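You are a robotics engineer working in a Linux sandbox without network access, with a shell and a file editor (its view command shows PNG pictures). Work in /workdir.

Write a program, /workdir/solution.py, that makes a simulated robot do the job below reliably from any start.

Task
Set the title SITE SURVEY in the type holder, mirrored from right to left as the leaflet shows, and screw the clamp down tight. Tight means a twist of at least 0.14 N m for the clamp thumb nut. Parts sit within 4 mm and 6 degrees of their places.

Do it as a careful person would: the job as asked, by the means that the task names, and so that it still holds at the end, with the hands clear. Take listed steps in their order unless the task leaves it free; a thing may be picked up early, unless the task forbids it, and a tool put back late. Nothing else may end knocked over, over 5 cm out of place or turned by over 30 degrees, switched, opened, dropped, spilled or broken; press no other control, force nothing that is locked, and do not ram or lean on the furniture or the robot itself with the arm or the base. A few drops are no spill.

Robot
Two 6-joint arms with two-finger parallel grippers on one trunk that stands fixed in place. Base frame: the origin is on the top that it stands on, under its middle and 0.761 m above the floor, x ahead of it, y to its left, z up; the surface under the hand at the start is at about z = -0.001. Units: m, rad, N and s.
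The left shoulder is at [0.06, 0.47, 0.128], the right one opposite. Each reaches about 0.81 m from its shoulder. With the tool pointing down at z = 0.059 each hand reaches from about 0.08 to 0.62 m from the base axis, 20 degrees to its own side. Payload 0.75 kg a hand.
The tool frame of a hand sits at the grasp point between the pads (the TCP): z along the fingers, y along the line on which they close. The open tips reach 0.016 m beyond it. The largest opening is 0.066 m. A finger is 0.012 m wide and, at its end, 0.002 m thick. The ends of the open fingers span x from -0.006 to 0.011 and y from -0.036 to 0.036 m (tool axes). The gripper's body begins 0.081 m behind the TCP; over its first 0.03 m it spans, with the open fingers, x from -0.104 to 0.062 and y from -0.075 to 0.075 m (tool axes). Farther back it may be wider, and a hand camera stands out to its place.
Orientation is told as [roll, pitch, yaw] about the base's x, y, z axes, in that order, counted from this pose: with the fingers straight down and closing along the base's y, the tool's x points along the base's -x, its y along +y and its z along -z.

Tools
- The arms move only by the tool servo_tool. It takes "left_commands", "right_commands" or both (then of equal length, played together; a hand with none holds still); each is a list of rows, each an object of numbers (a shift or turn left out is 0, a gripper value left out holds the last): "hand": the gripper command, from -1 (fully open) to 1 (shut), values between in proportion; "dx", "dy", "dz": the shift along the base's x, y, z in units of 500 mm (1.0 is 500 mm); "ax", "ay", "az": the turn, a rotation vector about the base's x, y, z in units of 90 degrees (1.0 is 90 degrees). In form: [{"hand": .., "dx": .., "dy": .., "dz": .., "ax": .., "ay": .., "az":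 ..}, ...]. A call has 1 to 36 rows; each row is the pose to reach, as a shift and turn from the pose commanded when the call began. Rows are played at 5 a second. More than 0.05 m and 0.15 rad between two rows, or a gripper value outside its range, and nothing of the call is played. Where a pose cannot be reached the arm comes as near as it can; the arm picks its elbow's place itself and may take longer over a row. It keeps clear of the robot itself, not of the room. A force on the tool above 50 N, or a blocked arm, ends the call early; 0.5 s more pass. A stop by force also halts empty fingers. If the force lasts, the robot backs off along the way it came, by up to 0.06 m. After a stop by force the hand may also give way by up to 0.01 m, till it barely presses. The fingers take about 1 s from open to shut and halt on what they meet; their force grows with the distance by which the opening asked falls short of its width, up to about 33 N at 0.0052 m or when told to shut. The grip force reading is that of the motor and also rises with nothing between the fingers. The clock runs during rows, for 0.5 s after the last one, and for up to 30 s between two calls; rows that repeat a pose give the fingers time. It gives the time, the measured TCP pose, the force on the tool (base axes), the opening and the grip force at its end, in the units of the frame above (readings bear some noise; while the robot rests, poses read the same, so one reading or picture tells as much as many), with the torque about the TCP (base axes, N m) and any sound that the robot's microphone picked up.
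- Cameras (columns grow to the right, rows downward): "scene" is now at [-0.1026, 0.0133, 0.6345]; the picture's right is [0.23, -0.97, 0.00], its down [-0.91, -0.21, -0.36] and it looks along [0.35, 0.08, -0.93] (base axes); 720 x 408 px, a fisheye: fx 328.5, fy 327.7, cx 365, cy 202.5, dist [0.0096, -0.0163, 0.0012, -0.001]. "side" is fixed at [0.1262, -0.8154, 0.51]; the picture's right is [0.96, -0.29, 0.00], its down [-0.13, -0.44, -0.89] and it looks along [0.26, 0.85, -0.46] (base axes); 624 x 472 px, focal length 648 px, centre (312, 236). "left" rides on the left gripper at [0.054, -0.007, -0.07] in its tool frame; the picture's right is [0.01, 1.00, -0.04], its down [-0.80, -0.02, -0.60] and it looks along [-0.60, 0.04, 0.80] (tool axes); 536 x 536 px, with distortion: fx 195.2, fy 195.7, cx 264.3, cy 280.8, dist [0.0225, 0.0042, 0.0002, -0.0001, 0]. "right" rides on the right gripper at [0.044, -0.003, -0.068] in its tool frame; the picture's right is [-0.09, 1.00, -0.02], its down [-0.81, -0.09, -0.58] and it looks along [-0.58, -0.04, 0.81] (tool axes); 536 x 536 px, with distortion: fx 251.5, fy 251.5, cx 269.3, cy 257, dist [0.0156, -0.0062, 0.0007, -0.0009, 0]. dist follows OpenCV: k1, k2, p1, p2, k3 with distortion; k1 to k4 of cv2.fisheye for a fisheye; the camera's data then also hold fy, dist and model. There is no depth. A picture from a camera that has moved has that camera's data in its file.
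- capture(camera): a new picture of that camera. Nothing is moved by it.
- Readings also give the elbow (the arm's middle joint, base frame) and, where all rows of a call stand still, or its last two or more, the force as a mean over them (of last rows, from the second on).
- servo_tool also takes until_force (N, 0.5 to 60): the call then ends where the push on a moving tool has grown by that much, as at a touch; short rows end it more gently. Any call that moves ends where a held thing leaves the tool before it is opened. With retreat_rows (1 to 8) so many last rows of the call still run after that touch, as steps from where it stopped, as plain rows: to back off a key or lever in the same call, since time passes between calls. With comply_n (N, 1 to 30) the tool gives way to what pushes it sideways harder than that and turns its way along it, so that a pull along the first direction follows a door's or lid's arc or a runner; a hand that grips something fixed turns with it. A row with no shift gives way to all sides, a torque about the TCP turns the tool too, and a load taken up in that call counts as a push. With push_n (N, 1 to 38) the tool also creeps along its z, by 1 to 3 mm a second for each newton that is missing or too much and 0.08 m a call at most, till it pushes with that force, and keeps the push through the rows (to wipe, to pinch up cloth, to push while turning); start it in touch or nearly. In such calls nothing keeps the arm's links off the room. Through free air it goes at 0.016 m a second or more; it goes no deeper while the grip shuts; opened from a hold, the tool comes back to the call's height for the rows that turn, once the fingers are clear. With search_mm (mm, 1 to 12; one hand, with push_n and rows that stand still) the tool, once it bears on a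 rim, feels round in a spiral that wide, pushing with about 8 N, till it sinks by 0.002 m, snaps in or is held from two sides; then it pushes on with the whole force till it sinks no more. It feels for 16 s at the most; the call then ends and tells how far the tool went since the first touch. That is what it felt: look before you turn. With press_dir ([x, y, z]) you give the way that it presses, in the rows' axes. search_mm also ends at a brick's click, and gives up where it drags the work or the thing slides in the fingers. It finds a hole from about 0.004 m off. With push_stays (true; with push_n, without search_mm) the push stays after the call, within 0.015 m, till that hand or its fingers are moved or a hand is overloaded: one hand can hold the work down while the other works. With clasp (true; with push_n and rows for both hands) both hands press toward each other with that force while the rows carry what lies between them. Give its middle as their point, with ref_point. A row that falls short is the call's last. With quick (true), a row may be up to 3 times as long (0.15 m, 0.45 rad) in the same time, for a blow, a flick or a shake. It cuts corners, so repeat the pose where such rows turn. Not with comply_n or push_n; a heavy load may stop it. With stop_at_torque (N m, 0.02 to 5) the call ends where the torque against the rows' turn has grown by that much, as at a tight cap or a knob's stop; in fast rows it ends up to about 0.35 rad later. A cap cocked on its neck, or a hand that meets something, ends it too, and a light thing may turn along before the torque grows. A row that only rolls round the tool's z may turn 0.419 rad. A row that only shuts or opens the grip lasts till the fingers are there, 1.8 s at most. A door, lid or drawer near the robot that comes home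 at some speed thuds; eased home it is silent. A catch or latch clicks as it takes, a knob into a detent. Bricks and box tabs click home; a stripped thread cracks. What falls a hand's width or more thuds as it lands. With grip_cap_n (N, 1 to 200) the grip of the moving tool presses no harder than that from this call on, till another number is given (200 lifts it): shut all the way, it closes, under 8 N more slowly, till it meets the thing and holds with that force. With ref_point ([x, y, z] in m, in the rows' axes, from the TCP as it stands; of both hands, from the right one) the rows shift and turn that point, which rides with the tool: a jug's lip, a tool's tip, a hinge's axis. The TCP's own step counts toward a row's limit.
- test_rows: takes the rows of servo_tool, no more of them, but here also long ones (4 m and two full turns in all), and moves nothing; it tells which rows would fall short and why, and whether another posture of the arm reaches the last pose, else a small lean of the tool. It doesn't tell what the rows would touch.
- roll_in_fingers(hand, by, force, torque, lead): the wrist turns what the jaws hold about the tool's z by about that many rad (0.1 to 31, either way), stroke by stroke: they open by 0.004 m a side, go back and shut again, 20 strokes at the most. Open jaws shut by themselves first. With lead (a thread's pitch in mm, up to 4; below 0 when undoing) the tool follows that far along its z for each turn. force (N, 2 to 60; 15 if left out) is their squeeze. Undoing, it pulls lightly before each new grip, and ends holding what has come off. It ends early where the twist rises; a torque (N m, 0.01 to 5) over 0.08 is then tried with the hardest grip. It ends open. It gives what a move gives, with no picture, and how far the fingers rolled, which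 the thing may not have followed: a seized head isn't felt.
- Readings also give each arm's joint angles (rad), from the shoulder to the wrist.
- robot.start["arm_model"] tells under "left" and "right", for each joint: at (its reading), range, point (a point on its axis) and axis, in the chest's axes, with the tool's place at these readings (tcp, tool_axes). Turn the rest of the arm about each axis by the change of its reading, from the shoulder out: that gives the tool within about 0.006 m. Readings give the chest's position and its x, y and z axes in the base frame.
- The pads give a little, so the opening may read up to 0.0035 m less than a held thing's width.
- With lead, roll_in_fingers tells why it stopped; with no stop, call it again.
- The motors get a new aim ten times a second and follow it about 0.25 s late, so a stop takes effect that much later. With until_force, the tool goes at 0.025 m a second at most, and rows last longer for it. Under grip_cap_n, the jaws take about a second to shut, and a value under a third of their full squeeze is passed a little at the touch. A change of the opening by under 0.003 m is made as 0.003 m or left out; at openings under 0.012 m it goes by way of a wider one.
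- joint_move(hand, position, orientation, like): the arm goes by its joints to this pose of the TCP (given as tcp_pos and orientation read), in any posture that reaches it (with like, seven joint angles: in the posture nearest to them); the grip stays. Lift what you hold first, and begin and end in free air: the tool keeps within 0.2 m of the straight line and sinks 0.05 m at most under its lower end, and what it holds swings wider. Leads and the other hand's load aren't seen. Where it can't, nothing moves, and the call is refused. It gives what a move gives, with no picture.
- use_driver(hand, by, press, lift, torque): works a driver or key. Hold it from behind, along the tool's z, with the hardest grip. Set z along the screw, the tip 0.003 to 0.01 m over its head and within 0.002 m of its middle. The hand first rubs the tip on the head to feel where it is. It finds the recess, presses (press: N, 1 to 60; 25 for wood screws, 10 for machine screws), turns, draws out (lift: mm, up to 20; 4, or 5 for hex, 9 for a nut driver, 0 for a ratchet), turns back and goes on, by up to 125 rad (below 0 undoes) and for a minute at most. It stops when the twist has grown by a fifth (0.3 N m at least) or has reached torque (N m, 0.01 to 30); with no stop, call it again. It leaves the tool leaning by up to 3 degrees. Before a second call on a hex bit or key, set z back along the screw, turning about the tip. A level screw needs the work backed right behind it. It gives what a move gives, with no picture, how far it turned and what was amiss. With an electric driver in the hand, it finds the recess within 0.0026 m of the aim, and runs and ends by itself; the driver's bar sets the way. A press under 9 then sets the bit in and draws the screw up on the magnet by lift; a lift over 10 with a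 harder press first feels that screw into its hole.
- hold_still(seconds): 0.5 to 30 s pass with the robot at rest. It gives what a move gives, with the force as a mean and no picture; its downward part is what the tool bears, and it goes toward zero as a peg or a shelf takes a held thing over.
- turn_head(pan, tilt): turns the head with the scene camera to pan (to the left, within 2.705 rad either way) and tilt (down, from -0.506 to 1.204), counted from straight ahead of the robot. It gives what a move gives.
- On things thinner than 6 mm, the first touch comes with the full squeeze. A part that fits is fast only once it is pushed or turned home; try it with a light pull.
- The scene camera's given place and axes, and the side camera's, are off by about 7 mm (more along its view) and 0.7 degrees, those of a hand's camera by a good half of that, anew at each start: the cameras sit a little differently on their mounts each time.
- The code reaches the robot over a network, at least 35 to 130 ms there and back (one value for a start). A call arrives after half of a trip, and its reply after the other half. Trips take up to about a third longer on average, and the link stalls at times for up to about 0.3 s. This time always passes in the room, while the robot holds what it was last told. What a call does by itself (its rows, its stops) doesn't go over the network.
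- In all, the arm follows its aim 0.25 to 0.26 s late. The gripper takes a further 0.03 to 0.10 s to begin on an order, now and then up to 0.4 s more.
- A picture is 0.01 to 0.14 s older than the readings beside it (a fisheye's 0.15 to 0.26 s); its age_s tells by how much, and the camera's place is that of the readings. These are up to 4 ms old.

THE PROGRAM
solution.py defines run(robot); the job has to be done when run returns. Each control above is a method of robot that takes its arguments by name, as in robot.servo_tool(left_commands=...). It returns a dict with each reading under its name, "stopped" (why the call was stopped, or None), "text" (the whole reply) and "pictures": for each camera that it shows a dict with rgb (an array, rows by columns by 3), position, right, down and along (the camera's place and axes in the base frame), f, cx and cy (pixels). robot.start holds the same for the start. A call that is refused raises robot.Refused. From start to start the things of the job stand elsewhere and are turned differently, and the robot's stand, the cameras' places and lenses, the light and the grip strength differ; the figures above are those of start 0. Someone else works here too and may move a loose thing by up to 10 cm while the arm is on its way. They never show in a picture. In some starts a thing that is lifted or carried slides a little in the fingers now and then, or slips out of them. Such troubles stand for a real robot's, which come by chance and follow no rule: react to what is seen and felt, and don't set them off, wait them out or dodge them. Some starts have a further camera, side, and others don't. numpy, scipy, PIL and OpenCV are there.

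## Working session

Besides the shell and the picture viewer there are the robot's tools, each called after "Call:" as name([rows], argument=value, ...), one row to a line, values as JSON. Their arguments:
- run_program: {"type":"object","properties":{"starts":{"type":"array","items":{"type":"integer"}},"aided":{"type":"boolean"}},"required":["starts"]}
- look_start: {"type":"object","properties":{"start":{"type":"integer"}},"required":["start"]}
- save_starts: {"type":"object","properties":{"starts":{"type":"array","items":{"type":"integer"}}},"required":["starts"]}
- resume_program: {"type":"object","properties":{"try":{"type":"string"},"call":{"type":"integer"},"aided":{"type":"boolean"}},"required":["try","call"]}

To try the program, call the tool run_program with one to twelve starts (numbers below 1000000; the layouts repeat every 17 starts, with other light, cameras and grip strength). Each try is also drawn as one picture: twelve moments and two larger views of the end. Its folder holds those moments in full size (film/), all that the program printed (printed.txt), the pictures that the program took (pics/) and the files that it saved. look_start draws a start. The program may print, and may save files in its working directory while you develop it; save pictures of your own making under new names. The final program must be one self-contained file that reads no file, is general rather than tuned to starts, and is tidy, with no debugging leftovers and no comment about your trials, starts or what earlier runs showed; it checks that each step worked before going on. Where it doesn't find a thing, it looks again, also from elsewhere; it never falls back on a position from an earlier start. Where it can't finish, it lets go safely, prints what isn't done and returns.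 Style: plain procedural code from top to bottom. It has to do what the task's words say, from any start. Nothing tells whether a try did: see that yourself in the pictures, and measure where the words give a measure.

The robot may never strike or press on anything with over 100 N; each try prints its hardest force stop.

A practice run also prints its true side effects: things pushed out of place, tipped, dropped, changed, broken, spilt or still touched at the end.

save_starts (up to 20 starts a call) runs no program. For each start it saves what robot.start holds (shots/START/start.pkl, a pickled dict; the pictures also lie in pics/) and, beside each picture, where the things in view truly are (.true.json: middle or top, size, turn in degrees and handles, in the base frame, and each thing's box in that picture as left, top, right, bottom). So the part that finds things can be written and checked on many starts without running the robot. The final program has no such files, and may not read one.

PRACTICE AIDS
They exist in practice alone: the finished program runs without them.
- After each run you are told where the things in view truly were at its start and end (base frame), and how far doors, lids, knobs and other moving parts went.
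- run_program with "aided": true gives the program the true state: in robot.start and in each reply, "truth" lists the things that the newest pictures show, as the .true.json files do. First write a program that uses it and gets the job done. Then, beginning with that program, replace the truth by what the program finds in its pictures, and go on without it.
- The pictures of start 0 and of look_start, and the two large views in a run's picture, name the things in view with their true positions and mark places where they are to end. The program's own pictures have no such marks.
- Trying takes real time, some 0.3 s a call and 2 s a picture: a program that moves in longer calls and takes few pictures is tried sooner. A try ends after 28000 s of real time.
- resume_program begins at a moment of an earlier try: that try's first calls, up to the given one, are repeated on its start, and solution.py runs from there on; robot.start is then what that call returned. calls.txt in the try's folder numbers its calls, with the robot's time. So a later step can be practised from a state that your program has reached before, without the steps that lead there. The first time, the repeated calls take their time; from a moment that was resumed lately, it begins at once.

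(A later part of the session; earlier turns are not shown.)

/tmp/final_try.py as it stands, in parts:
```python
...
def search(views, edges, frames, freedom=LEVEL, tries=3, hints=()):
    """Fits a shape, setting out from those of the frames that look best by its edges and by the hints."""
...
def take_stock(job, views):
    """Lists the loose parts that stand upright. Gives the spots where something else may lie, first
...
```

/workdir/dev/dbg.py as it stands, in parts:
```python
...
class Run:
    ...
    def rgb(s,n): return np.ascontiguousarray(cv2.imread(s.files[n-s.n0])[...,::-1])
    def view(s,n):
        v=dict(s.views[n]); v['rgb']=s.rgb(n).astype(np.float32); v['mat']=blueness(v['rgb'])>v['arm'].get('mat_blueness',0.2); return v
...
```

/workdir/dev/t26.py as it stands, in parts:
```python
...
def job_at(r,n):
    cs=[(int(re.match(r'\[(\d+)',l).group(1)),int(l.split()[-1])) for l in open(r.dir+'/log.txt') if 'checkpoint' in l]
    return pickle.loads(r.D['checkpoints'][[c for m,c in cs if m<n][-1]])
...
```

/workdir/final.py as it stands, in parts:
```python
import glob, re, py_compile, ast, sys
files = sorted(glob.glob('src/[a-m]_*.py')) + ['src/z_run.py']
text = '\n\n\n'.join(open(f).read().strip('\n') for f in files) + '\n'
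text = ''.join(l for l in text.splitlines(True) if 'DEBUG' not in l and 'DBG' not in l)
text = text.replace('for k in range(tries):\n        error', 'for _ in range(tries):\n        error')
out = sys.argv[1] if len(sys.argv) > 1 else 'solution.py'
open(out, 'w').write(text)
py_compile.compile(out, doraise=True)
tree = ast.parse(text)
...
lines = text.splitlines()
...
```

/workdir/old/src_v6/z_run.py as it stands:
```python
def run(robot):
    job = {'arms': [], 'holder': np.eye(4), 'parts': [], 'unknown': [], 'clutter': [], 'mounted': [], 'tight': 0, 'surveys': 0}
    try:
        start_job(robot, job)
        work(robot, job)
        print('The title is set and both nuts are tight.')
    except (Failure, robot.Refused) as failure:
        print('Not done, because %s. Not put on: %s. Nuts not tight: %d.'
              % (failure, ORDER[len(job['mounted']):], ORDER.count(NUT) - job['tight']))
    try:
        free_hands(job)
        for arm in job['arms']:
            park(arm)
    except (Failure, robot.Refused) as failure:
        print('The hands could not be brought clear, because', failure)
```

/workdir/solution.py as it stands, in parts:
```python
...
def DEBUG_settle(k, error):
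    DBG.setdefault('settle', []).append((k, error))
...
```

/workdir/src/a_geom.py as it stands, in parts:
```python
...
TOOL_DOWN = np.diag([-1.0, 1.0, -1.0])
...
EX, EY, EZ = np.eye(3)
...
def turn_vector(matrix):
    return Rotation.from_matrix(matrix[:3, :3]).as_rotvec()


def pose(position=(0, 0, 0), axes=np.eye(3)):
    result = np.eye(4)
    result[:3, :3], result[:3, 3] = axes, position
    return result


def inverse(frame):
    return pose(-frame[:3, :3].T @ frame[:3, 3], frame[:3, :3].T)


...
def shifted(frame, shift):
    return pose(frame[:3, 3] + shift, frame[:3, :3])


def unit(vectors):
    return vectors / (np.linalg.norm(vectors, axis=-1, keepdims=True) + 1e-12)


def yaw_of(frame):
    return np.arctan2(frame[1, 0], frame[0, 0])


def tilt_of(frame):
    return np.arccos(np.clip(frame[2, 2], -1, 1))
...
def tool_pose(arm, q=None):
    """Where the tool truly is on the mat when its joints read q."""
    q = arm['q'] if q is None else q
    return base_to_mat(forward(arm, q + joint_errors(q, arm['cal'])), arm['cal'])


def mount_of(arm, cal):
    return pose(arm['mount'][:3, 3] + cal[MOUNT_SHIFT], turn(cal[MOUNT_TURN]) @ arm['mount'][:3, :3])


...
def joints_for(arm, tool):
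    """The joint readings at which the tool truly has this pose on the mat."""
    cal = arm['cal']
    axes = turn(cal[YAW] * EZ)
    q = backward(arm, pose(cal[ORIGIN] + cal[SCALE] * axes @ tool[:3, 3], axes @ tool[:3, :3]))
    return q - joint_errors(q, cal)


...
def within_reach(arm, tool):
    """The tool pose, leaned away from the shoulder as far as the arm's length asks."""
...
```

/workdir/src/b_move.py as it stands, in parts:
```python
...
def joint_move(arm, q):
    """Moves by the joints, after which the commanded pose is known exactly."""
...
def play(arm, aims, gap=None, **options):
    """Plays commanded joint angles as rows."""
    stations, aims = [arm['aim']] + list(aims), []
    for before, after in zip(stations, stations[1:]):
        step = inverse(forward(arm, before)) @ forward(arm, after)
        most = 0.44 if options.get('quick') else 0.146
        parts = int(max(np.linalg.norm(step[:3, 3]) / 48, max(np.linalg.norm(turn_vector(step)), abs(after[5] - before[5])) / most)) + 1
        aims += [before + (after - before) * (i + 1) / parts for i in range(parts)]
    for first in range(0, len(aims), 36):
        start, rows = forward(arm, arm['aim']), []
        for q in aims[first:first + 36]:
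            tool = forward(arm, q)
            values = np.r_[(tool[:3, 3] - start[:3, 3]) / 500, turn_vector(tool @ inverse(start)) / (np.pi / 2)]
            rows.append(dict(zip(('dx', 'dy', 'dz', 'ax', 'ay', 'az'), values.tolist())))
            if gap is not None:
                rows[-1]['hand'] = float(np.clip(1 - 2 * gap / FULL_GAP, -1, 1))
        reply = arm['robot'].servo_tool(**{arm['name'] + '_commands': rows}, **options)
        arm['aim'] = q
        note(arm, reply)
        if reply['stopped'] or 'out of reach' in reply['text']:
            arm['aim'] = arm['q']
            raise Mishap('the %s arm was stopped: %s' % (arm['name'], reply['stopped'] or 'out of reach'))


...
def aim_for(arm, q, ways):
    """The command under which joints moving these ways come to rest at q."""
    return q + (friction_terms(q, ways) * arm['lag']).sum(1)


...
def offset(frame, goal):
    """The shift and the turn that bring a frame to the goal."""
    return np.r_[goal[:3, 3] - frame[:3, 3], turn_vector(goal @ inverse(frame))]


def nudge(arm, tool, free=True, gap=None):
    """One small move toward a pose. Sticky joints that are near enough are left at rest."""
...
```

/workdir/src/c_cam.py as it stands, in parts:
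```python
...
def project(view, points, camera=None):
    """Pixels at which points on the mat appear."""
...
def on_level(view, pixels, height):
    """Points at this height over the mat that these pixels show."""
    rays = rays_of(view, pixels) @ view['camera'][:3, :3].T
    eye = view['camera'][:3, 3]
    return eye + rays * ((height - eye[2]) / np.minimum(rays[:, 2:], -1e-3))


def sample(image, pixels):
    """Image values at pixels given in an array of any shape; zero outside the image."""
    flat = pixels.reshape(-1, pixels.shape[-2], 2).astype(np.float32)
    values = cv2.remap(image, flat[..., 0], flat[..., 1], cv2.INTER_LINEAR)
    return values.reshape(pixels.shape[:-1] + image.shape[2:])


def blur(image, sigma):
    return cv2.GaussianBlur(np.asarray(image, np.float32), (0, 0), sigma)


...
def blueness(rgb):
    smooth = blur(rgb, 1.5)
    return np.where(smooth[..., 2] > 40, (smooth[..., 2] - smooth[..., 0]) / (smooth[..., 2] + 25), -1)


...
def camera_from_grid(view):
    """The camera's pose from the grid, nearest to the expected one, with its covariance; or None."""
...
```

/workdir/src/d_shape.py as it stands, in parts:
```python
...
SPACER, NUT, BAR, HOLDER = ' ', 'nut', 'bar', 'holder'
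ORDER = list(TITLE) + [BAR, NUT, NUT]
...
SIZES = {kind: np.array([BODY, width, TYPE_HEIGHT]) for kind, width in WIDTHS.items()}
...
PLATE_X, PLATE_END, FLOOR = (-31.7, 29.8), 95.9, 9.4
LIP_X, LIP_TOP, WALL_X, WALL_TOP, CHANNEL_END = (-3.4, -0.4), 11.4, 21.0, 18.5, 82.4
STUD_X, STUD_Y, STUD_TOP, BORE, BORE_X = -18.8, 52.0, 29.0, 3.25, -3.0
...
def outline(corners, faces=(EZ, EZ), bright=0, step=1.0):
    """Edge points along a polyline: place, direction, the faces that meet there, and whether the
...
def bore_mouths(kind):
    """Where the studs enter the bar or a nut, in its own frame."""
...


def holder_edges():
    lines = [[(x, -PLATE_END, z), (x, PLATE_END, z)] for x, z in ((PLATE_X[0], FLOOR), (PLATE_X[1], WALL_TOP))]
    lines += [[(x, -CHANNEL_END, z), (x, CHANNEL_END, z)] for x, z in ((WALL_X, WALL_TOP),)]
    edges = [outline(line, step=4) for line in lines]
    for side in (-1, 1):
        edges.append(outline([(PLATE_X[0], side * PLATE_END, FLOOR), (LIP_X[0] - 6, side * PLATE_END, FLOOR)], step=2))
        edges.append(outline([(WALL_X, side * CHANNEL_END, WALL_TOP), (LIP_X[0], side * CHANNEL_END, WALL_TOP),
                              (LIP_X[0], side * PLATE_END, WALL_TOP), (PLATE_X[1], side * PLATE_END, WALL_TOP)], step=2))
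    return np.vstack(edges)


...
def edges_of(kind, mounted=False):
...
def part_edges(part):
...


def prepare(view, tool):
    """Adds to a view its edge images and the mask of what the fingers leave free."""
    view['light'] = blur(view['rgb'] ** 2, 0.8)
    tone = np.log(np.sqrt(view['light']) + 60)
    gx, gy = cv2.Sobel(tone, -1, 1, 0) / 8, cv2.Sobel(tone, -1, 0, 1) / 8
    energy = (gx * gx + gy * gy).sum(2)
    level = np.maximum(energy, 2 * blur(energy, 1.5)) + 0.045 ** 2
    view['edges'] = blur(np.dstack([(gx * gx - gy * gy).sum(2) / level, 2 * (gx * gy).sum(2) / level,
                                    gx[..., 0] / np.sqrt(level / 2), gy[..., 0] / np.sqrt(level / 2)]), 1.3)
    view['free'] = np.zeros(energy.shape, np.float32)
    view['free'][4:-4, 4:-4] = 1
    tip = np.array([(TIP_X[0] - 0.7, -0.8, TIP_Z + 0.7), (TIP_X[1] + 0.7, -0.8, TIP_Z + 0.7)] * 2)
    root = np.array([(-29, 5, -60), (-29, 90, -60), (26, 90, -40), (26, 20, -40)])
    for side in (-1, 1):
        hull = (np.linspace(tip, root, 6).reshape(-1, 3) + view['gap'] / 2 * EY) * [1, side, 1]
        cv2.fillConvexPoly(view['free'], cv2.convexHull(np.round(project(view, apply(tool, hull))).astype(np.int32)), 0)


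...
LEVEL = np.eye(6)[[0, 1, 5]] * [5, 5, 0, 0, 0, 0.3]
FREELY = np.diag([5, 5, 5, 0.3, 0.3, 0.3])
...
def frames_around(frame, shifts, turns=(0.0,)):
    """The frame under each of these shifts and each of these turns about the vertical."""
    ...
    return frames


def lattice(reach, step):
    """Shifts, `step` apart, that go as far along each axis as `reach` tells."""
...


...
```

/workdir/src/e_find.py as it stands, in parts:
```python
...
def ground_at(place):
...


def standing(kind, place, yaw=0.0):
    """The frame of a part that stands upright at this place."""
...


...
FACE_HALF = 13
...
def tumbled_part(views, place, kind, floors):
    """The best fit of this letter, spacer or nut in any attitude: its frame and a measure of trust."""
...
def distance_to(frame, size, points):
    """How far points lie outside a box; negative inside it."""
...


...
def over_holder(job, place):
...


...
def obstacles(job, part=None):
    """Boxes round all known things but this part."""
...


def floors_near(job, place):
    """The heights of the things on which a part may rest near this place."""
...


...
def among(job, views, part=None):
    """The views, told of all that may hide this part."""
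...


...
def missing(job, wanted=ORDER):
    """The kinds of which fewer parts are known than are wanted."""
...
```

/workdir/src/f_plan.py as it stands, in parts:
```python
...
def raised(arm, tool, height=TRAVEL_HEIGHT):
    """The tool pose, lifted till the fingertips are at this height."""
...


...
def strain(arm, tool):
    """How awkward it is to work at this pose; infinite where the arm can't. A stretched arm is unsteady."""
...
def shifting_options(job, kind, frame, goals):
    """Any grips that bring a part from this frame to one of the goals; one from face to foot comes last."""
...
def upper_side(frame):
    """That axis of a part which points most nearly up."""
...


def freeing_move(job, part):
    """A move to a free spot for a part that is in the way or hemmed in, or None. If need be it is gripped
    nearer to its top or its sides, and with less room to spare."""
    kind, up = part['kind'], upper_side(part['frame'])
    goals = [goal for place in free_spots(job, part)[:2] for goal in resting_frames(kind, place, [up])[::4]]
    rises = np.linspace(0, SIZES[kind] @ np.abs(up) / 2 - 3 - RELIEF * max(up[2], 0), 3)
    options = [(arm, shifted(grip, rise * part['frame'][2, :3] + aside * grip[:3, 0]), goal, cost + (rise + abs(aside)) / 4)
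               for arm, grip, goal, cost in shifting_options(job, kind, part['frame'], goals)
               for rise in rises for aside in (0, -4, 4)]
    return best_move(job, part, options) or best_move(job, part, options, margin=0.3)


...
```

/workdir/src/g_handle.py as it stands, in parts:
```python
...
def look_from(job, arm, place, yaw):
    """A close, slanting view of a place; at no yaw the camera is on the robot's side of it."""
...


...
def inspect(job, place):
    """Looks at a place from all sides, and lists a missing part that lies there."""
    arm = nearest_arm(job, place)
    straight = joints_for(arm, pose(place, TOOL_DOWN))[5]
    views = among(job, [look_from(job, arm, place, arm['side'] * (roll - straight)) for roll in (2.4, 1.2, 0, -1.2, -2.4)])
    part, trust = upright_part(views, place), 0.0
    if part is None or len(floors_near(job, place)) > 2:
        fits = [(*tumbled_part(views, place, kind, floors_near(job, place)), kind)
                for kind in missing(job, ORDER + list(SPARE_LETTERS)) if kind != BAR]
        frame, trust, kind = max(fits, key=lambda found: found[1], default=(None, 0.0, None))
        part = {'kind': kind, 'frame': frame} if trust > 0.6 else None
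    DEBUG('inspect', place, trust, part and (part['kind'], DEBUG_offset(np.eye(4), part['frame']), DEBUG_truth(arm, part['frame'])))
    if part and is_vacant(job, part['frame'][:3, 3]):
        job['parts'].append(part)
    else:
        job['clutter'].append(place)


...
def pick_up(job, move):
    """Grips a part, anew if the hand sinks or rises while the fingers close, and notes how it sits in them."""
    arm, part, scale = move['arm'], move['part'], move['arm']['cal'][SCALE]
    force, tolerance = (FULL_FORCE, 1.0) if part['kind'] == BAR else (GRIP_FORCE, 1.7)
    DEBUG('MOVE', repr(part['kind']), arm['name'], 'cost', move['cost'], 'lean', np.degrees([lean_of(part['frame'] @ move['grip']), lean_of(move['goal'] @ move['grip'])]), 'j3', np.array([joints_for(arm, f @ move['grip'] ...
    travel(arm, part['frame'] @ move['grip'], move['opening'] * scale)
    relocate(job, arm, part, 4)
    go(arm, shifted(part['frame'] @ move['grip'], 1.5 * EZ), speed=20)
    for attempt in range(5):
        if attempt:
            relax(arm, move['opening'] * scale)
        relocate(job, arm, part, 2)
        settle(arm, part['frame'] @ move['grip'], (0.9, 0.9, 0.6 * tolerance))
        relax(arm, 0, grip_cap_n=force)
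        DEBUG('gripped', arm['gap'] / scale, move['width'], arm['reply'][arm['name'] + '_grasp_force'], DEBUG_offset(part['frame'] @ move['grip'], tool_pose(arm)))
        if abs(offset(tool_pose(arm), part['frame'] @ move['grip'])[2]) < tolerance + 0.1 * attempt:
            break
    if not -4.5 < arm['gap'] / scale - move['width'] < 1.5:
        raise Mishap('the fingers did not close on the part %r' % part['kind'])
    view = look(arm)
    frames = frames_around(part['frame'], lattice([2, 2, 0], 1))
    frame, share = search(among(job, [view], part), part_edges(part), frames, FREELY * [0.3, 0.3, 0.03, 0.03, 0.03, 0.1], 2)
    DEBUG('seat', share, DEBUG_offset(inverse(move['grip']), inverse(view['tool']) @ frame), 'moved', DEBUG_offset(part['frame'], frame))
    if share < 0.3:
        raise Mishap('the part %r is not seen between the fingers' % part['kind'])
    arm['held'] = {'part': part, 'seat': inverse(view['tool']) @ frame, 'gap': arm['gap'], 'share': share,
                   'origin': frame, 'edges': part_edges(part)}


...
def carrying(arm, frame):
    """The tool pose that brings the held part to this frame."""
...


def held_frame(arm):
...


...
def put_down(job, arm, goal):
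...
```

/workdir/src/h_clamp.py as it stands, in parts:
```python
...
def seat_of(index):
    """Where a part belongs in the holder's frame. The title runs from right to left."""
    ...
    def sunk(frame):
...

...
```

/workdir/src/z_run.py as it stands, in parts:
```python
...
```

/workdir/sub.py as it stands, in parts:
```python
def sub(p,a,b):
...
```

```bash
cd /workdir && grep -n "\['rgb'\]\|\['light'\]\|view\['edges'\]\|\['free'\]" src/[a-m]_*.py | cut -c1-190; cat dev/t32.py | head -40; cat sub.py; cat lg
```

```text
src/c_cam.py:70:    grey = np.log(blur(view['rgb'] @ [0.4, 0.4, 0.2], 1.6) + 15)
src/c_cam.py:142:    view = {'rgb': np.asarray(picture['rgb'], np.float32), 'lens': lens_of(picture),
src/c_cam.py:144:    view['mat'] = blueness(view['rgb']) > arm.setdefault('mat_blueness', mat_blueness(view['rgb']))
src/c_cam.py:171:        blue = ~grow(blueness(picture['rgb']) < mat_blueness(picture['rgb']), 3)
src/c_cam.py:191:    shades = [view['mat'] * np.float32(2) - (view['rgb'].max(2) > 70) for view in views]
src/d_shape.py:164:    view['light'] = blur(view['rgb'] ** 2, 0.8)
src/d_shape.py:165:    tone = np.log(np.sqrt(view['light']) + 60)
src/d_shape.py:169:    view['edges'] = blur(np.dstack([(gx * gx - gy * gy).sum(2) / level, 2 * (gx * gy).sum(2) / level,
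src/d_shape.py:171:    view['free'] = np.zeros(energy.shape, np.float32)
src/d_shape.py:172:    view['free'][4:-4, 4:-4] = 1
src/d_shape.py:177:        cv2.fillConvexPoly(view['free'], cv2.convexHull(np.round(project(view, apply(tool, hull))).astype(np.int32)), 0)
src/d_shape.py:188:    in_sight = (facing > np.where(edges[:, 12] == 0, 0.08, 0.58)) & (sample(view['free'], pixels) > 0.9)
src/d_shape.py:197:        found, nx, ny = sample(view['edges'], pixels), normals[..., 0], normals[..., 1]
src/d_shape.py:229:    profile = (sample(view['light'], line + 0.8 * aside) + sample(view['light'], line - 0.8 * aside)) / 2
src/d_shape.py:294:    unmasked = dict(view, free=np.ones_like(view['free']))
src/e_find.py:15:    return sample(view['free'], project(view, points)) * np.maximum(unit(view['camera'][:3, 3] - points)[..., 2], 0) ** 6
src/e_find.py:38:        top = sample(blur(view['rgb'], 0.8), project(view, points))
src/e_find.py:80:    top = sample(view['rgb'][..., 0], project(view, middle + shifts))
src/e_find.py:97:    top = sample(views[0]['rgb'], project(views[0], apply(frame, lattice((half - 2.2) * (1 - up), 1) + half * up)))
src/e_find.py:136:    seen = sample(view['rgb'][..., 0], project(view, apply(frame, face + lattice([0, 0, 1], 0.5)[:, None])))
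src/e_find.py:152:        colour = np.mean([sample(view['rgb'], project(view, body[None, :3, 3]))[0] for view in views], 0)
src/e_find.py:175:        dark = ~view['mat'] & (view['rgb'][..., 2] < np.median(view['rgb'][view['mat'], 2]))
src/e_find.py:221:        tones = np.log(sample(view['rgb'], project(view, middles[:, None] + lattice([4, 4, 0], 2))).mean(1) + 30)
from t26 import *
def draw2(im,v,E,F,z,col=(255,0,0)):
    p,u,nn,ok=seen_edges(v,E,F); ok&=unhidden(v,p)
    for a,o in zip(u,ok):
        if o: cv2.circle(im,tuple(np.round((a+0.5)*z-0.5).astype(int).tolist()),1,col,-1)
def crop2(v,F,E,half=80,z=2.4):
    u=project(v,F[:3,3]).astype(int)
    im=cv2.resize(v['rgb'].astype(np.uint8),None,fx=z,fy=z,interpolation=cv2.INTER_CUBIC)
    draw2(im,v,E,F,z)
    return cv2.getRectSubPix(im,(int(2*half*z),)*2,(int(u[0]*z),int(u[1]*z)))
if __name__=='__main__':
  r=Run(22,13); ims=[]
  for n in (29,30,31,60,61,57):
    job=job_at(r,n if n!=57 else 60); part=[p for p in job['parts'] if p['kind']=='I'][0]
    v=among(job,[pv(r,n)],part)[0]
    ims.append(crop2(v,part['frame'],edges_of('I')))
  mont(ims,3)
def sub(p,a,b):
    p='/workdir/src/'+p; s=open(p).read(); assert s.count(a)==1,(p,a,s.count(a)); open(p,'w').write(s.replace(a,b))
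def func(p,name,text):
    """replace a whole top-level function"""
    import re
    p='/workdir/src/'+p; s=open(p).read(); a=s.index('def %s('%name); m=re.search(r'\n\n\n',s[a:]); b=a+m.start() if m else len(s.rstrip())
    open(p,'w').write(s[:a]+text.strip('\n')+s[b:])
#!/bin/bash
# lg RUN START [grep pattern]
grep -v '\] grid\|\] anchor\|\] tips\|\] cal\|\] mat' /workdir/runs/$(printf %03d $1)_start$2/log.txt | sed 's/  */ /g; s/\[ /[/g; s/ \]/]/g; s/-0\. /0 /g; s/\. / /g' | grep -a "${3:-.}" | cut -c1-${W:-220}
```

```bash
cd /workdir && for s in 105 112; do echo == $s; grep -v "grid\|refit\|checkpoint" runs/037_start$s/log.txt | grep -B26 "MISHAP.*did not go" | tr -s ' ' | cut -c1-190; done
```

```text
== 105
[121 524] MOVE 'Y' left cost 0.582 lean [16.81 0. ] j3 [2.02 1.29] opening 37.0 [-184.08 100.21 8.83] to [10.95 70.16 21. ]
[122 531] relocate 'Y' 0.799 [-0.5 -0.3 0. 0. 0. 1.2]
[123 532] relocate 'Y' 0.775 [-0.1 0. 0. 0. 0. -0.3]
[123 534] gripped 20.611 21.0 18.6 [-1.1 1.5 -0.5 0.3 0.5 0.1]
[124 534] seat 0.76 [ 1.8 -0. -1. 0.3 0.3 0.4] moved [-0.5 0.1 -0. 0.2 0. -0.4]
[125 545] hold 0.731 [-0.1 0.1 0.1 -0.1 -0.4 -0. ] at [ 9.2 76.6 58. 0.6 0.1 0.2] gap 19.8 
[126 547] hold 0.724 [-0.1 0. 0.1 -0.1 -0. -0. ] at [ 8.3 76. 34.3 0.1 0. -0. ] gap 19.8 
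[126 548] step [-1.8 0.1 12.9 0.3 0.1 0.1] [-7.2, 9.3, -0.8]
[126 548] packed 0.936 12.885
[126 551] step [-0.1 0.4 2.4 0.2 -0. -0.2] [-10.3, 7.9, -1.2]
[126 552] step [ 0.1 0.1 2. 0.2 -0. -0.2] [0.6, -2.2, 11.2]
[127 553] hold 0.764 [-0. -0. 0.1 0.1 0. -0.1] at [ 8.7 72.4 32.6 0.2 0.1 0.1] gap 19.8 
[127 554] step [-1.7 0.1 12.8 0.2 0. 0.3] [-5.4, 7.4, -0.4]
[127 554] packed 0.936 12.784
[127 557] step [0.2 0.5 2.3 0.1 0. 0. ] [-10.0, 8.5, -0.6]
[127 558] step [ 0.2 0.1 1.9 0.1 -0. -0.2] [0.5, -2.7, 10.7]
[128 559] hold 0.757 [-0.1 0. 0.1 0. 0. -0.1] at [ 9.3 72. 34.5 -0. -0.2 0.3] gap 19.8 
[128 560] step [-1.4 0.1 13.9 0.2 -0.1 0.1] [-8.2, 8.2, -0.2]
[128 560] packed 0.936 13.924
[128 564] step [ 0.2 1. 2.3 0.1 0.4 -0.3] [-8.9, 6.9, -0.7]
[128 566] step [ 0.2 0.2 1.7 0.1 0.3 -0.3] [1.2, -2.9, 10.4]
[129 566] hold 0.751 [-0.1 -0. 0.1 0. 0. -0. ] at [ 9. 72.8 33.3 0.3 0.1 -0.2] gap 19.8 
[129 568] step [-2.1 0.2 14. 0.1 -0.1 0. ] [-6.5, 8.5, -1.4]
[129 568] packed 0.936 14.042
[129 572] step [ 0.1 2. 2.1 0.4 0.3 -0.4] [-9.8, 8.1, -0.2]
[129 573] step [ 0.2 1.1 1.5 -0. 0. -0.3] [-0.4, -0.3, 9.5]
[129 573] MISHAP the piece 'Y' did not go into the channel
== 112
[146 728] lower 0.305 [ 0.9 1.7 -0.3 0.4 -0.5 0.2] [5.2, 8.7, 5.9]
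[147 728] hold 0.921 [-0. -0. 0.1 0. 0.3 -0. ] at [-17.1 -49.4 38.9 0.4 0.1 -30.1] gap 20.2 
[148 729] hold 0.917 [-0. 0. 0. 0. 0.1 -0. ] at [-17.5 -50.1 43.5 0.1 0.3 -30.3] gap 20.2 
[148 737] lower -2.95 [0.2 1. 2.9 0.1 0.3 0. ] [0.8, 0.1, 1.2]
[148 738] lower -0.137 [0.3 0.7 0.1 0.1 0.3 0.2] [3.8, 7.5, 1.8]
[148 739] lower 0.276 [ 0.5 1. -0.3 0.1 0.2 0.2] [4.3, 8.4, 3.2]
[148 740] lower 0.172 [ 0.7 1.3 -0.2 0.2 0.1 0.2] [4.5, 8.3, 3.3]
[148 740] lower 0.276 [ 0.7 1.3 -0.3 0.2 0.1 0.2] [3.9, 9.5, 4.2]
[148 741] lower 0.276 [ 0.7 1.3 -0.3 0.2 0.1 0.2] [4.6, 9.7, 3.8]
[149 741] hold 0.935 [ 0. -0. 0.1 0. 0.2 -0. ] at [-17.6 -49.9 38.8 0.1 0.3 -30.1] gap 20.2 
[150 742] hold 0.911 [-0. 0. 0. 0. 0.1 -0. ] at [-18.2 -52.2 40.6 -0.4 -0. -30.4] gap 20.2 
[150 745] lower 0.315 [ 0.7 0.3 -0.3 0.1 -0.3 0.1] [4.9, 9.0, 1.3]
[150 746] lower 0.313 [ 0.7 -0.2 -0.3 0. -0.3 -0.2] [4.6, 8.1, 1.9]
[150 746] lower 0.309 [ 1. 0.1 -0.3 0.1 -0.4 -0.2] [5.4, 9.7, 2.4]
[150 747] lower 0.311 [ 1.1 0.5 -0.3 0.2 -0.4 -0.1] [3.4, 8.0, 1.3]
[150 748] lower 0.313 [ 1.3 0.8 -0.3 0.3 -0.4 -0.1] [5.7, 13.4, 5.5]
[150 749] lower 0.313 [ 1.3 0.9 -0.3 0.3 -0.4 -0.1] [5.4, 13.2, 6.3]
[151 749] hold 0.896 [-0. -0. -0. -0. 0.4 0. ] at [-16.8 -50.2 38.7 0.3 0.1 -30.3] gap 20.2 
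[152 750] hold 0.936 [-0. 0. -0. 0. 0. -0.] at [-18.9 -51.4 44.9 0. 0.1 -30.3] gap 20.2 
[152 757] lower -1.374 [ 0.6 1.1 1.4 0.3 -0.3 -0. ] [-3.1, -4.3, 0.8]
[152 758] lower 0.281 [ 1.5 0.7 -0.3 0.3 -0.6 -0.3] [6.3, 13.1, 6.0]
[152 759] lower 0.279 [ 1.6 1. -0.3 0.4 -0.7 -0. ] [4.9, 11.3, 4.6]
[152 760] lower 0.277 [ 1.6 1. -0.3 0.5 -0.8 0.1] [5.6, 14.3, 5.6]
[152 761] lower 0.582 [ 2.2 1.2 -0.6 0.5 -1. 0.2] [5.2, 11.7, 7.5]
[152 761] lower 0.582 [ 2.4 1.3 -0.6 0.5 -1. 0.2] [5.6, 11.8, 7.7]
[153 761] hold 0.791 [-0.2 -0. -0.2 -0. 0.7 0. ] at [-15.7 -49.8 38.7 0.6 -0.1 -30. ] gap 20.2 
[153 761] MISHAP the part 'nut' did not go onto the stud
```

```bash
cd /workdir && python3 - <<'EOF'
import glob,re
import numpy as np
for d in sorted(glob.glob('runs/037_start*')):
    L=[l for l in open(d+'/log.txt') if ' grid' not in l and 'refit' not in l]
    out=[];cur=None;prev=''
    for l in L:
        if 'MOVE' in l:
            k=re.search(r"MOVE '(.*?)' (\w+)",l); cur=[k.group(1)+'/'+k.group(2)[0]]; 
            if k.group(1) in('nut','bar'): out.append(cur)
        if '] lower' in l:
            v=re.findall(r'\[([-\d. e]+)\]',l)[1].split(); s=float(l.split('lower')[1].split()[0])
            if '] lower' not in prev: cur.append(None)
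            if cur[-1] is None and s>-0.3: cur[-1]='(%s,%s)'%(v[0],v[1])
        prev=l
    print(d[-3:],' | '.join(' '.join(map(str,c)) for c in out))
    print('    twist', [l.split()[4] for a,l in zip(L[1:],L) if ' twist' in l and ' twist' not in a and float(l.split()[4])>0.2])
EOF
```

```text
102 bar/l (-0.1,-0.6) | nut/l (0.1,-0.2) | nut/r (0.6,0.7)
    twist ['0.33']
103 bar/l (-0.2,0.4) | nut/l (-0.7,0.3) | nut/r (0.4,1.) (0.1,-0.2)
    twist ['0.31']
104 bar/r (0.1,0.5) | nut/r (-0.1,0.4) | nut/r (-0.5,-0.6)
    twist ['0.3']
105 bar/l (-0.4,0.5) | nut/l (1.,0.2) | nut/r (-0.3,-0.4)
    twist ['0.32']
106 bar/r (-0.4,0.1) (-0.3,0.3) (-0.1,0.5) | nut/r (0.6,0.5) | nut/l | nut/r (0.6,0.7) (-0.1,0.8) (-1.,-0.9)
    twist ['0.26']
107 
    twist []
108 bar/l (0.9,0.) (0.1,0.2) | nut/l (0.6,-0.3) | nut/l (-0.4,-0.2)
    twist ['0.28']
109 bar/l (-0.3,0.2) | nut/l (-0.5,0.6) | nut/l (-1.1,0.5)
    twist ['0.34']
110 bar/r | bar/r (-0.6,0.4) | nut/r (0.,0.3) | nut/r (-1.3,-0.2)
    twist ['0.28']
111 
    twist []
112 bar/l (0.1,-0.9) | nut/l (-0.,-0.4) | nut/r (1.1,-0.) (0.2,1.2) (0.3,0.7) (0.7,0.3) (1.5,0.7) | nut/l (0.6,-0.2)
    twist ['0.23', '0.3']
113 bar/l (0.7,-1.) (-0.2,0.1) | nut/l (0.1,0.2) | nut/r (0.6,1.3)
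    twist ['0.27']
```

```bash
cd /workdir && cat > dev/t70.py <<'EOF'
import sys,resource
from t32 import *
import dbg
r=Run(37,int(sys.argv[1])); 
def rss(): return resource.getrusage(resource.RUSAGE_SELF).ru_maxrss//1024
print('base',rss())
sv=[v for v in r.D['views'] if v.get('survey')][:20]
views=[]
t=time.process_time()
for v in sv:
    v=dict(v); v['rgb']=r.rgb(v['n']).astype(np.uint8 if 'EDGE_UNIT' in dir(dbg) else np.float32); v['mat']=blueness(v['rgb'])>v['arm']['mat_blueness']
    g=camera_from_grid(v)
    prepare(v,v['camera']@inverse(mount_of(v['arm'],v['arm']['cal']))); views.append(v)
    if len(views)==1: print('one',rss())
print('views',rss(),time.process_time()-t); t=time.process_time()
job=job_at(r,25); job['parts']=[]; job['mounted']=[]; job.pop('first_tones',None); job['holder']=np.eye(4)
take_stock(job,views)
print('stock',rss(),time.process_time()-t)
print(np.array([p['frame'][:2,3] for p in job['parts']]).ravel().round(2))
EOF
cd dev; python3 t70.py 102 | cut -c1-330; cd ..
python3 - <<'EOF'
from sub import *
sub('c_cam.py',"    return values.reshape(pixels.shape[:-1] + image.shape[2:])","    return values.reshape(pixels.shape[:-1] + image.shape[2:]).astype(np.float32)")
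sub('c_cam.py',"np.asarray(picture['rgb'], np.float32), 'lens'","np.asarray(picture['rgb'], np.uint8), 'lens'")
sub('d_shape.py','''def prepare(view, tool):
    """Adds to a view its edge images and the mask of what the fingers leave free."""
    view['light'] = blur(view['rgb'] ** 2, 0.8)
    tone = np.log(np.sqrt(view['light']) + 60)
''','''EDGE_UNIT = 10000


def prepare(view, tool):
    """Adds to a view its edge images and the mask of what the fingers leave free, as integers to save memory."""
    light = blur(np.float32(view['rgb']) ** 2, 0.8)
    tone = np.log(np.sqrt(light) + 60)
''')
sub('d_shape.py','''    view['edges'] = blur(np.dstack([(gx * gx - gy * gy).sum(2) / level, 2 * (gx * gy).sum(2) / level,
                                    gx[..., 0] / np.sqrt(level / 2), gy[..., 0] / np.sqrt(level / 2)]), 1.3)
    view['free'] = np.zeros(energy.shape, np.float32)
''','''    edges = blur(np.dstack([(gx * gx - gy * gy).sum(2) / level, 2 * (gx * gy).sum(2) / level,
                            gx[..., 0] / np.sqrt(level / 2), gy[..., 0] / np.sqrt(level / 2)]), 1.3)
    view.update(light=np.uint16(light), edges=np.int16(EDGE_UNIT * edges), free=np.zeros(energy.shape, np.uint8))
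''')
sub('d_shape.py',"sample(view['edges'], pixels), normals[..., 0]","sample(view['edges'], pixels) / EDGE_UNIT, normals[..., 0]")
sub('a_geom.py','''def yaw_of(frame):
    return np.arctan2(frame[1, 0], frame[0, 0])


''','')
EOF
cd dev; python3 t70.py 102 | cut -c1-330
```

```text
base 119
one 158
views 407 2.384381234
[0 0] holder 0.88 [-0.  0.  0.  0.  0.  0.]
[0 0] bar [0.57, 0.8] [-114.1   -4.8   10.1    0.    -0.1  177.5] 0.039
[0 0] stock bar(-114,-4) E(-152,84)  (-151,187) V(-136,236) S(-132,-200) nut(-96,268) U(-65,-20) L(-44,-275) Y(-27,219) S(-15,-308) I(-11,139) E(52,-168) nut(59,-339) T(70,243) A(94,-164) R(103,-202)
[0 0] strays 61 0.40+0.00(-90,60) 0.37+0.00(-30,-294) 0.35+0.00(88,-186) 0.35+0.00(-174,-326) 0.29+0.00(-42,212) 0.28+0.00(-116,264) missing []
stock 430 9.661613661
[-114.08   -4.77 -152.7    84.29 -151.99  187.14 -136.64  236.61 -132.55 -200.94  -96.67  268.42  -65.81  -20.63  -44.85 -275.01  -27.23  219.68  -15.27 -308.63  -11.46  139.2    52.57 -168.65
   59.31 -339.81   70.82  243.93   94.07 -164.73  103.55 -202.46]
base 120
one 158
views 267 2.625930178
[0 0] holder 0.88 [-0.  0.  0.  0.  0.  0.]
[0 0] bar [0.58, 0.8] [-114.1   -4.8   10.1    0.    -0.1  177.5] 0.05
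[0 0] stock bar(-114,-4) E(-152,84)  (-151,187) V(-136,236) S(-132,-200) nut(-96,268) U(-65,-20) L(-44,-275) Y(-27,219) S(-15,-308) I(-11,139) E(52,-168) nut(59,-339) T(70,243) A(94,-164) R(103,-202)
[0 0] strays 61 0.42+0.00(90,-186) 0.40+0.00(-90,60) 0.37+0.00(-30,-294) 0.35+0.00(-174,-326) 0.29+0.00(-42,212) 0.28+0.00(92,-212) missing []
stock 288 10.276784032
[-114.08   -4.77 -152.7    84.29 -151.99  187.15 -136.63  236.61 -132.54 -200.93  -96.67  268.42  -65.82  -20.63  -44.85 -275.01  -27.23  219.69  -15.28 -308.63  -11.47  139.19   52.58 -168.65
   59.31 -339.81   70.82  243.93   94.07 -164.73  103.55 -202.46]
```

```bash
cd /workdir && python3 final.py /tmp/f.py && awk 'length>120 {print FILENAME": "FNR": "$0}' /tmp/f.py | cut -c11-
```

```text
1864 lines; over 125: [(210, 136), (1141, 129), (1414, 132), (1510, 132), (1572, 127), (1656, 126), (1851, 127)]
 210:         parts = int(max(np.linalg.norm(step[:3, 3]) / 48, max(np.linalg.norm(turn_vector(step)), abs(after[5] - before[5])) / most)) + 1
 324:     matrix = np.array([[picture['f'], 0, picture['cx']], [0, picture.get('fy', picture['f']), picture['cy']], [0, 0, 1]])
 646:                               (LIP_X[0], side * PLATE_END, WALL_TOP), (PLATE_X[1], side * PLATE_END, WALL_TOP)], step=2))
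 857:     return sample(view['free'], project(view, points)) * np.maximum(unit(view['camera'][:3, 3] - points)[..., 2], 0) ** 6
 923:     windows = np.lib.stride_tricks.sliding_window_view(top - top.mean(), (2 * FACE_HALF + 1,) * 2).reshape(-1, len(masks))
 930:     return kind, standing(kind, on_level(view, pixel, ground_at(place) + SIZES[kind][2])[0], yaw), likeness[where, which]
 1061:     fits = [tumbled_part(views, place, kind, floors_near(job, place)) for kind in missing(job, [SPACER, NUT, NUT]) if views]
 1141: HAND_HULL = np.array([(x, y, z) for x, z, half in ((-25, -73, 75), (22, -73, 75), (52, -71, 12), (63, -84, 12), (-114, -125, 28),
 1296:     options = [(arm, shifted(grip, rise * part['frame'][2, :3] + aside * grip[:3, 0]), goal, cost + (rise + abs(aside)) / 4)
 1368:     views = among(job, [look_from(job, arm, place, arm['side'] * (roll - straight)) for roll in (2.4, 1.2, 0, -1.2, -2.4)])
 1414:     fits = [search(views, part_edges(part), frames_around(part['frame'] @ way, shifts, (0, -0.08, 0.08)), LEVEL, 2) for way in ways]
 1447:     frame, share = search(among(job, [view], part), part_edges(part), frames, FREELY * [0.3, 0.3, 0.03, 0.03, 0.03, 0.1], 2)
 1510:         spaces = np.min([distance_to(*box, np.linspace(body + 4 * way, body + 16 * way, 4)) for box in obstacles(job, part)[2:]], 0)
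 1572:     frame, share = search(among(job, views, part), edges_of(kind, True), frames, np.diag(np.r_[0.2 + 5 * way, [0.005] * 3]), 2)
 1638:     return job['holder'] @ pose([STUD_X, seat_of(count)[1, 3], STUD_TOP], axes) @ pose(-bore_mouths(ORDER[count]).mean(0))
 1656:             nudge(arm, carrying(arm, shifted(entry, -(push + np.clip(sunk(held_frame(arm)), 0, depth - 2)) * EZ)), free=False)
 1797:     put_down(job, arm, min(goals, key=lambda goal: strain(arm, carrying(arm, goal)) + np.linalg.norm(goal - frame) / 500))
 1813:             joint_move(arm, aim_for(arm, joints_for(arm, within_reach(arm, raised(arm, tool_pose(arm), 100))), np.zeros(6)))
 1824:         near = [part for part in job['parts'] if part['kind'] == ORDER[index] and over_holder(job, part['frame'][:3, 3])]
 1851:     job = {'arms': [], 'holder': np.eye(4), 'parts': [], 'unknown': [], 'clutter': [], 'mounted': [], 'tight': 0, 'surveys': 0}
```

```bash
cd /workdir && python3 - <<'EOF'
from sub import *
sub('b_move.py','''        most = 0.44 if options.get('quick') else 0.146
        parts = int(max(np.linalg.norm(step[:3, 3]) / 48, max(np.linalg.norm(turn_vector(step)), abs(after[5] - before[5])) / most)) + 1
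''','''        angle = max(np.linalg.norm(turn_vector(step)), abs(after[5] - before[5]))
        parts = int(max(np.linalg.norm(step[:3, 3]) / 48, angle / (0.44 if options.get('quick') else 0.146))) + 1
''')
sub('b_move.py','''    for k in range(tries):
        error = offset(tool_pose(arm), tool)
        DEBUG_settle(k, error)
''','''    for _ in range(tries):
        error = offset(tool_pose(arm), tool)
''')
sub('c_cam.py','''    matrix = np.array([[picture['f'], 0, picture['cx']], [0, picture.get('fy', picture['f']), picture['cy']], [0, 0, 1]])
''','''    fx, fy = picture['f'], picture.get('fy', picture['f'])
    matrix = np.array([[fx, 0, picture['cx']], [0, fy, picture['cy']], [0, 0, 1]])
''')
sub('d_shape.py','''    lines += [[(x, -CHANNEL_END, z), (x, CHANNEL_END, z)] for x, z in ((WALL_X, WALL_TOP),)]
''','''    lines.append([(WALL_X, -CHANNEL_END, WALL_TOP), (WALL_X, CHANNEL_END, WALL_TOP)])
''')
sub('d_shape.py','''        edges.append(outline([(WALL_X, side * CHANNEL_END, WALL_TOP), (LIP_X[0], side * CHANNEL_END, WALL_TOP),
                              (LIP_X[0], side * PLATE_END, WALL_TOP), (PLATE_X[1], side * PLATE_END, WALL_TOP)], step=2))
''','''        corners = (WALL_X, CHANNEL_END), (LIP_X[0], CHANNEL_END), (LIP_X[0], PLATE_END), (PLATE_X[1], PLATE_END)
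        edges.append(outline([(x, side * y, WALL_TOP) for x, y in corners], step=2))
''')
sub('e_find.py','''    return sample(view['free'], project(view, points)) * np.maximum(unit(view['camera'][:3, 3] - points)[..., 2], 0) ** 6
''','''    steepness = np.maximum(unit(view['camera'][:3, 3] - points)[..., 2], 0)
    return sample(view['free'], project(view, points)) * steepness ** 6
''')
sub('e_find.py','''    windows = np.lib.stride_tricks.sliding_window_view(top - top.mean(), (2 * FACE_HALF + 1,) * 2).reshape(-1, len(masks))
''','''    windows = sliding_window_view(top - top.mean(), (2 * FACE_HALF + 1,) * 2).reshape(-1, len(masks))
''')
sub('a_geom.py','''import numpy as np
''','''import numpy as np
from numpy.lib.stride_tricks import sliding_window_view
''')
sub('e_find.py','''    return kind, standing(kind, on_level(view, pixel, ground_at(place) + SIZES[kind][2])[0], yaw), likeness[where, which]
''','''    face = on_level(view, pixel, ground_at(place) + SIZES[kind][2])[0]
    return kind, standing(kind, face, yaw), likeness[where, which]
''')
sub('e_find.py','''    fits = [tumbled_part(views, place, kind, floors_near(job, place)) for kind in missing(job, [SPACER, NUT, NUT]) if views]
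''','''    fits = [tumbled_part(views, place, kind, floors_near(job, place))
            for kind in missing(job, [SPACER, NUT, NUT]) if views]
''')
sub('f_plan.py','''HAND_HULL = np.array([(x, y, z) for x, z, half in ((-25, -73, 75), (22, -73, 75), (52, -71, 12), (63, -84, 12), (-114, -125, 28),
                                                   (-104, -103, 28), (-85, -110, 28), (-65, -118, 28))
''','''HAND_HULL = np.array([(x, y, z)
                      for x, z, half in ((-25, -73, 75), (22, -73, 75), (52, -71, 12), (63, -84, 12),
                                         (-114, -125, 28), (-104, -103, 28), (-85, -110, 28), (-65, -118, 28))
''')
sub('f_plan.py','''    options = [(arm, shifted(grip, rise * part['frame'][2, :3] + aside * grip[:3, 0]), goal, cost + (rise + abs(aside)) / 4)
               for arm, grip, goal, cost in shifting_options(job, kind, part['frame'], goals)
''','''    options = [(arm, shifted(grip, rise * frame[2, :3] + aside * grip[:3, 0]), goal, cost + (rise + abs(aside)) / 4)
               for arm, grip, goal, cost in shifting_options(job, kind, frame, goals)
''')
sub('f_plan.py','''    kind, up = part['kind'], upper_side(part['frame'])
    goals =''','''    kind, frame, up = part['kind'], part['frame'], upper_side(part['frame'])
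    goals =''')
sub('g_handle.py','''    straight = joints_for(arm, pose(place, TOOL_DOWN))[5]
    views = among(job, [look_from(job, arm, place, arm['side'] * (roll - straight)) for roll in (2.4, 1.2, 0, -1.2, -2.4)])
''','''    yaws = arm['side'] * (np.linspace(2.4, -2.4, 5) - joints_for(arm, pose(place, TOOL_DOWN))[5])
    views = among(job, [look_from(job, arm, place, yaw) for yaw in yaws])
''')
sub('g_handle.py','''(0, -0.08, 0.08)), LEVEL, 2) for way in ways]''','''(0, -0.08, 0.08)), LEVEL, 2)
            for way in ways]''')
sub('g_handle.py','''    frames = frames_around(part['frame'], lattice([2, 2, 0], 1))
    frame, share = search(among(job, [view], part), part_edges(part), frames, FREELY * [0.3, 0.3, 0.03, 0.03, 0.03, 0.1], 2)
''','''    frames, freedom = frames_around(part['frame'], lattice([2, 2, 0], 1)), FREELY * [0.3, 0.3, 0.03, 0.03, 0.03, 0.1]
    frame, share = search(among(job, [view], part), part_edges(part), frames, freedom, 2)
''')
sub('g_handle.py','''        spaces = np.min([distance_to(*box, np.linspace(body + 4 * way, body + 16 * way, 4)) for box in obstacles(job, part)[2:]], 0)
''','''        swept = np.linspace(body + 4 * way, body + 16 * way, 4)
        spaces = np.min([distance_to(*box, swept) for box in obstacles(job, part)[2:]], 0)
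''')
sub('h_clamp.py','''    frame, share = search(among(job, views, part), edges_of(kind, True), frames, np.diag(np.r_[0.2 + 5 * way, [0.005] * 3]), 2)
''','''    freedom = np.diag(np.r_[0.2 + 5 * way, [0.005] * 3])
    frame, share = search(among(job, views, part), edges_of(kind, True), frames, freedom, 2)
''')
sub('h_clamp.py','''    return job['holder'] @ pose([STUD_X, seat_of(count)[1, 3], STUD_TOP], axes) @ pose(-bore_mouths(ORDER[count]).mean(0))
''','''    tips = pose([STUD_X, seat_of(count)[1, 3], STUD_TOP], axes)
    return job['holder'] @ tips @ pose(-bore_mouths(ORDER[count]).mean(0))
''')
sub('h_clamp.py','''            nudge(arm, carrying(arm, shifted(entry, -(push + np.clip(sunk(held_frame(arm)), 0, depth - 2)) * EZ)), free=False)
''','''            deeper = push + np.clip(sunk(held_frame(arm)), 0, depth - 2)
            nudge(arm, carrying(arm, shifted(entry, -deeper * EZ)), free=False)
''')
sub('i_main.py','''    put_down(job, arm, min(goals, key=lambda goal: strain(arm, carrying(arm, goal)) + np.linalg.norm(goal - frame) / 500))
''','''    costs = [strain(arm, carrying(arm, goal)) + np.linalg.norm(goal - frame) / 500 for goal in goals]
    put_down(job, arm, goals[np.argmin(costs)])
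''')
sub('i_main.py','''            joint_move(arm, aim_for(arm, joints_for(arm, within_reach(arm, raised(arm, tool_pose(arm), 100))), np.zeros(6)))
''','''            clear = within_reach(arm, raised(arm, tool_pose(arm), 100))
            joint_move(arm, aim_for(arm, joints_for(arm, clear), np.zeros(6)))
''')
sub('i_main.py','''        near = [part for part in job['parts'] if part['kind'] == ORDER[index] and over_holder(job, part['frame'][:3, 3])]
''','''        near = [part for part in job['parts']
                if part['kind'] == ORDER[index] and over_holder(job, part['frame'][:3, 3])]
''')
sub('z_run.py',"""    job = {'arms': [], 'holder': np.eye(4), 'parts': [], 'unknown': [], 'clutter': [], 'mounted': [], 'tight': 0, 'surveys': 0}
""","""    job = {'arms': [], 'holder': np.eye(4), 'parts': [], 'unknown': [], 'clutter': [],
           'mounted': [], 'tight': 0, 'surveys': 0}
""")
EOF
python3 final.py && awk 'length>120' solution.py | wc -l; grep -n "open(\|pickle\|truth\|DEBUG\|start [0-9]" solution.py; python3 - <<'EOF'
import ast,builtins,importlib.util
src=open('/workdir/solution.py').read(); tree=ast.parse(src)
g={}; exec(compile(src,'s','exec'),g)
for n in tree.body:
    if isinstance(n,ast.FunctionDef):
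        st={t.id for t in ast.walk(n) if isinstance(t,ast.Name) and isinstance(t.ctx,ast.Store)}|{t.arg for t in ast.walk(n) if isinstance(t,ast.arg)}|{t.name for t in ast.walk(n) if isinstance(t,(ast.FunctionDef,ast.ExceptHandler))}
        for t in ast.walk(n):
            if isinstance(t,ast.Name) and isinstance(t.ctx,ast.Load) and t.id not in st and t.id not in g and not hasattr(builtins,t.id): print('undefined',n.name,t.id)
print('checked')
EOF
```

```text
1879 lines; over 125: []
0
checked
```

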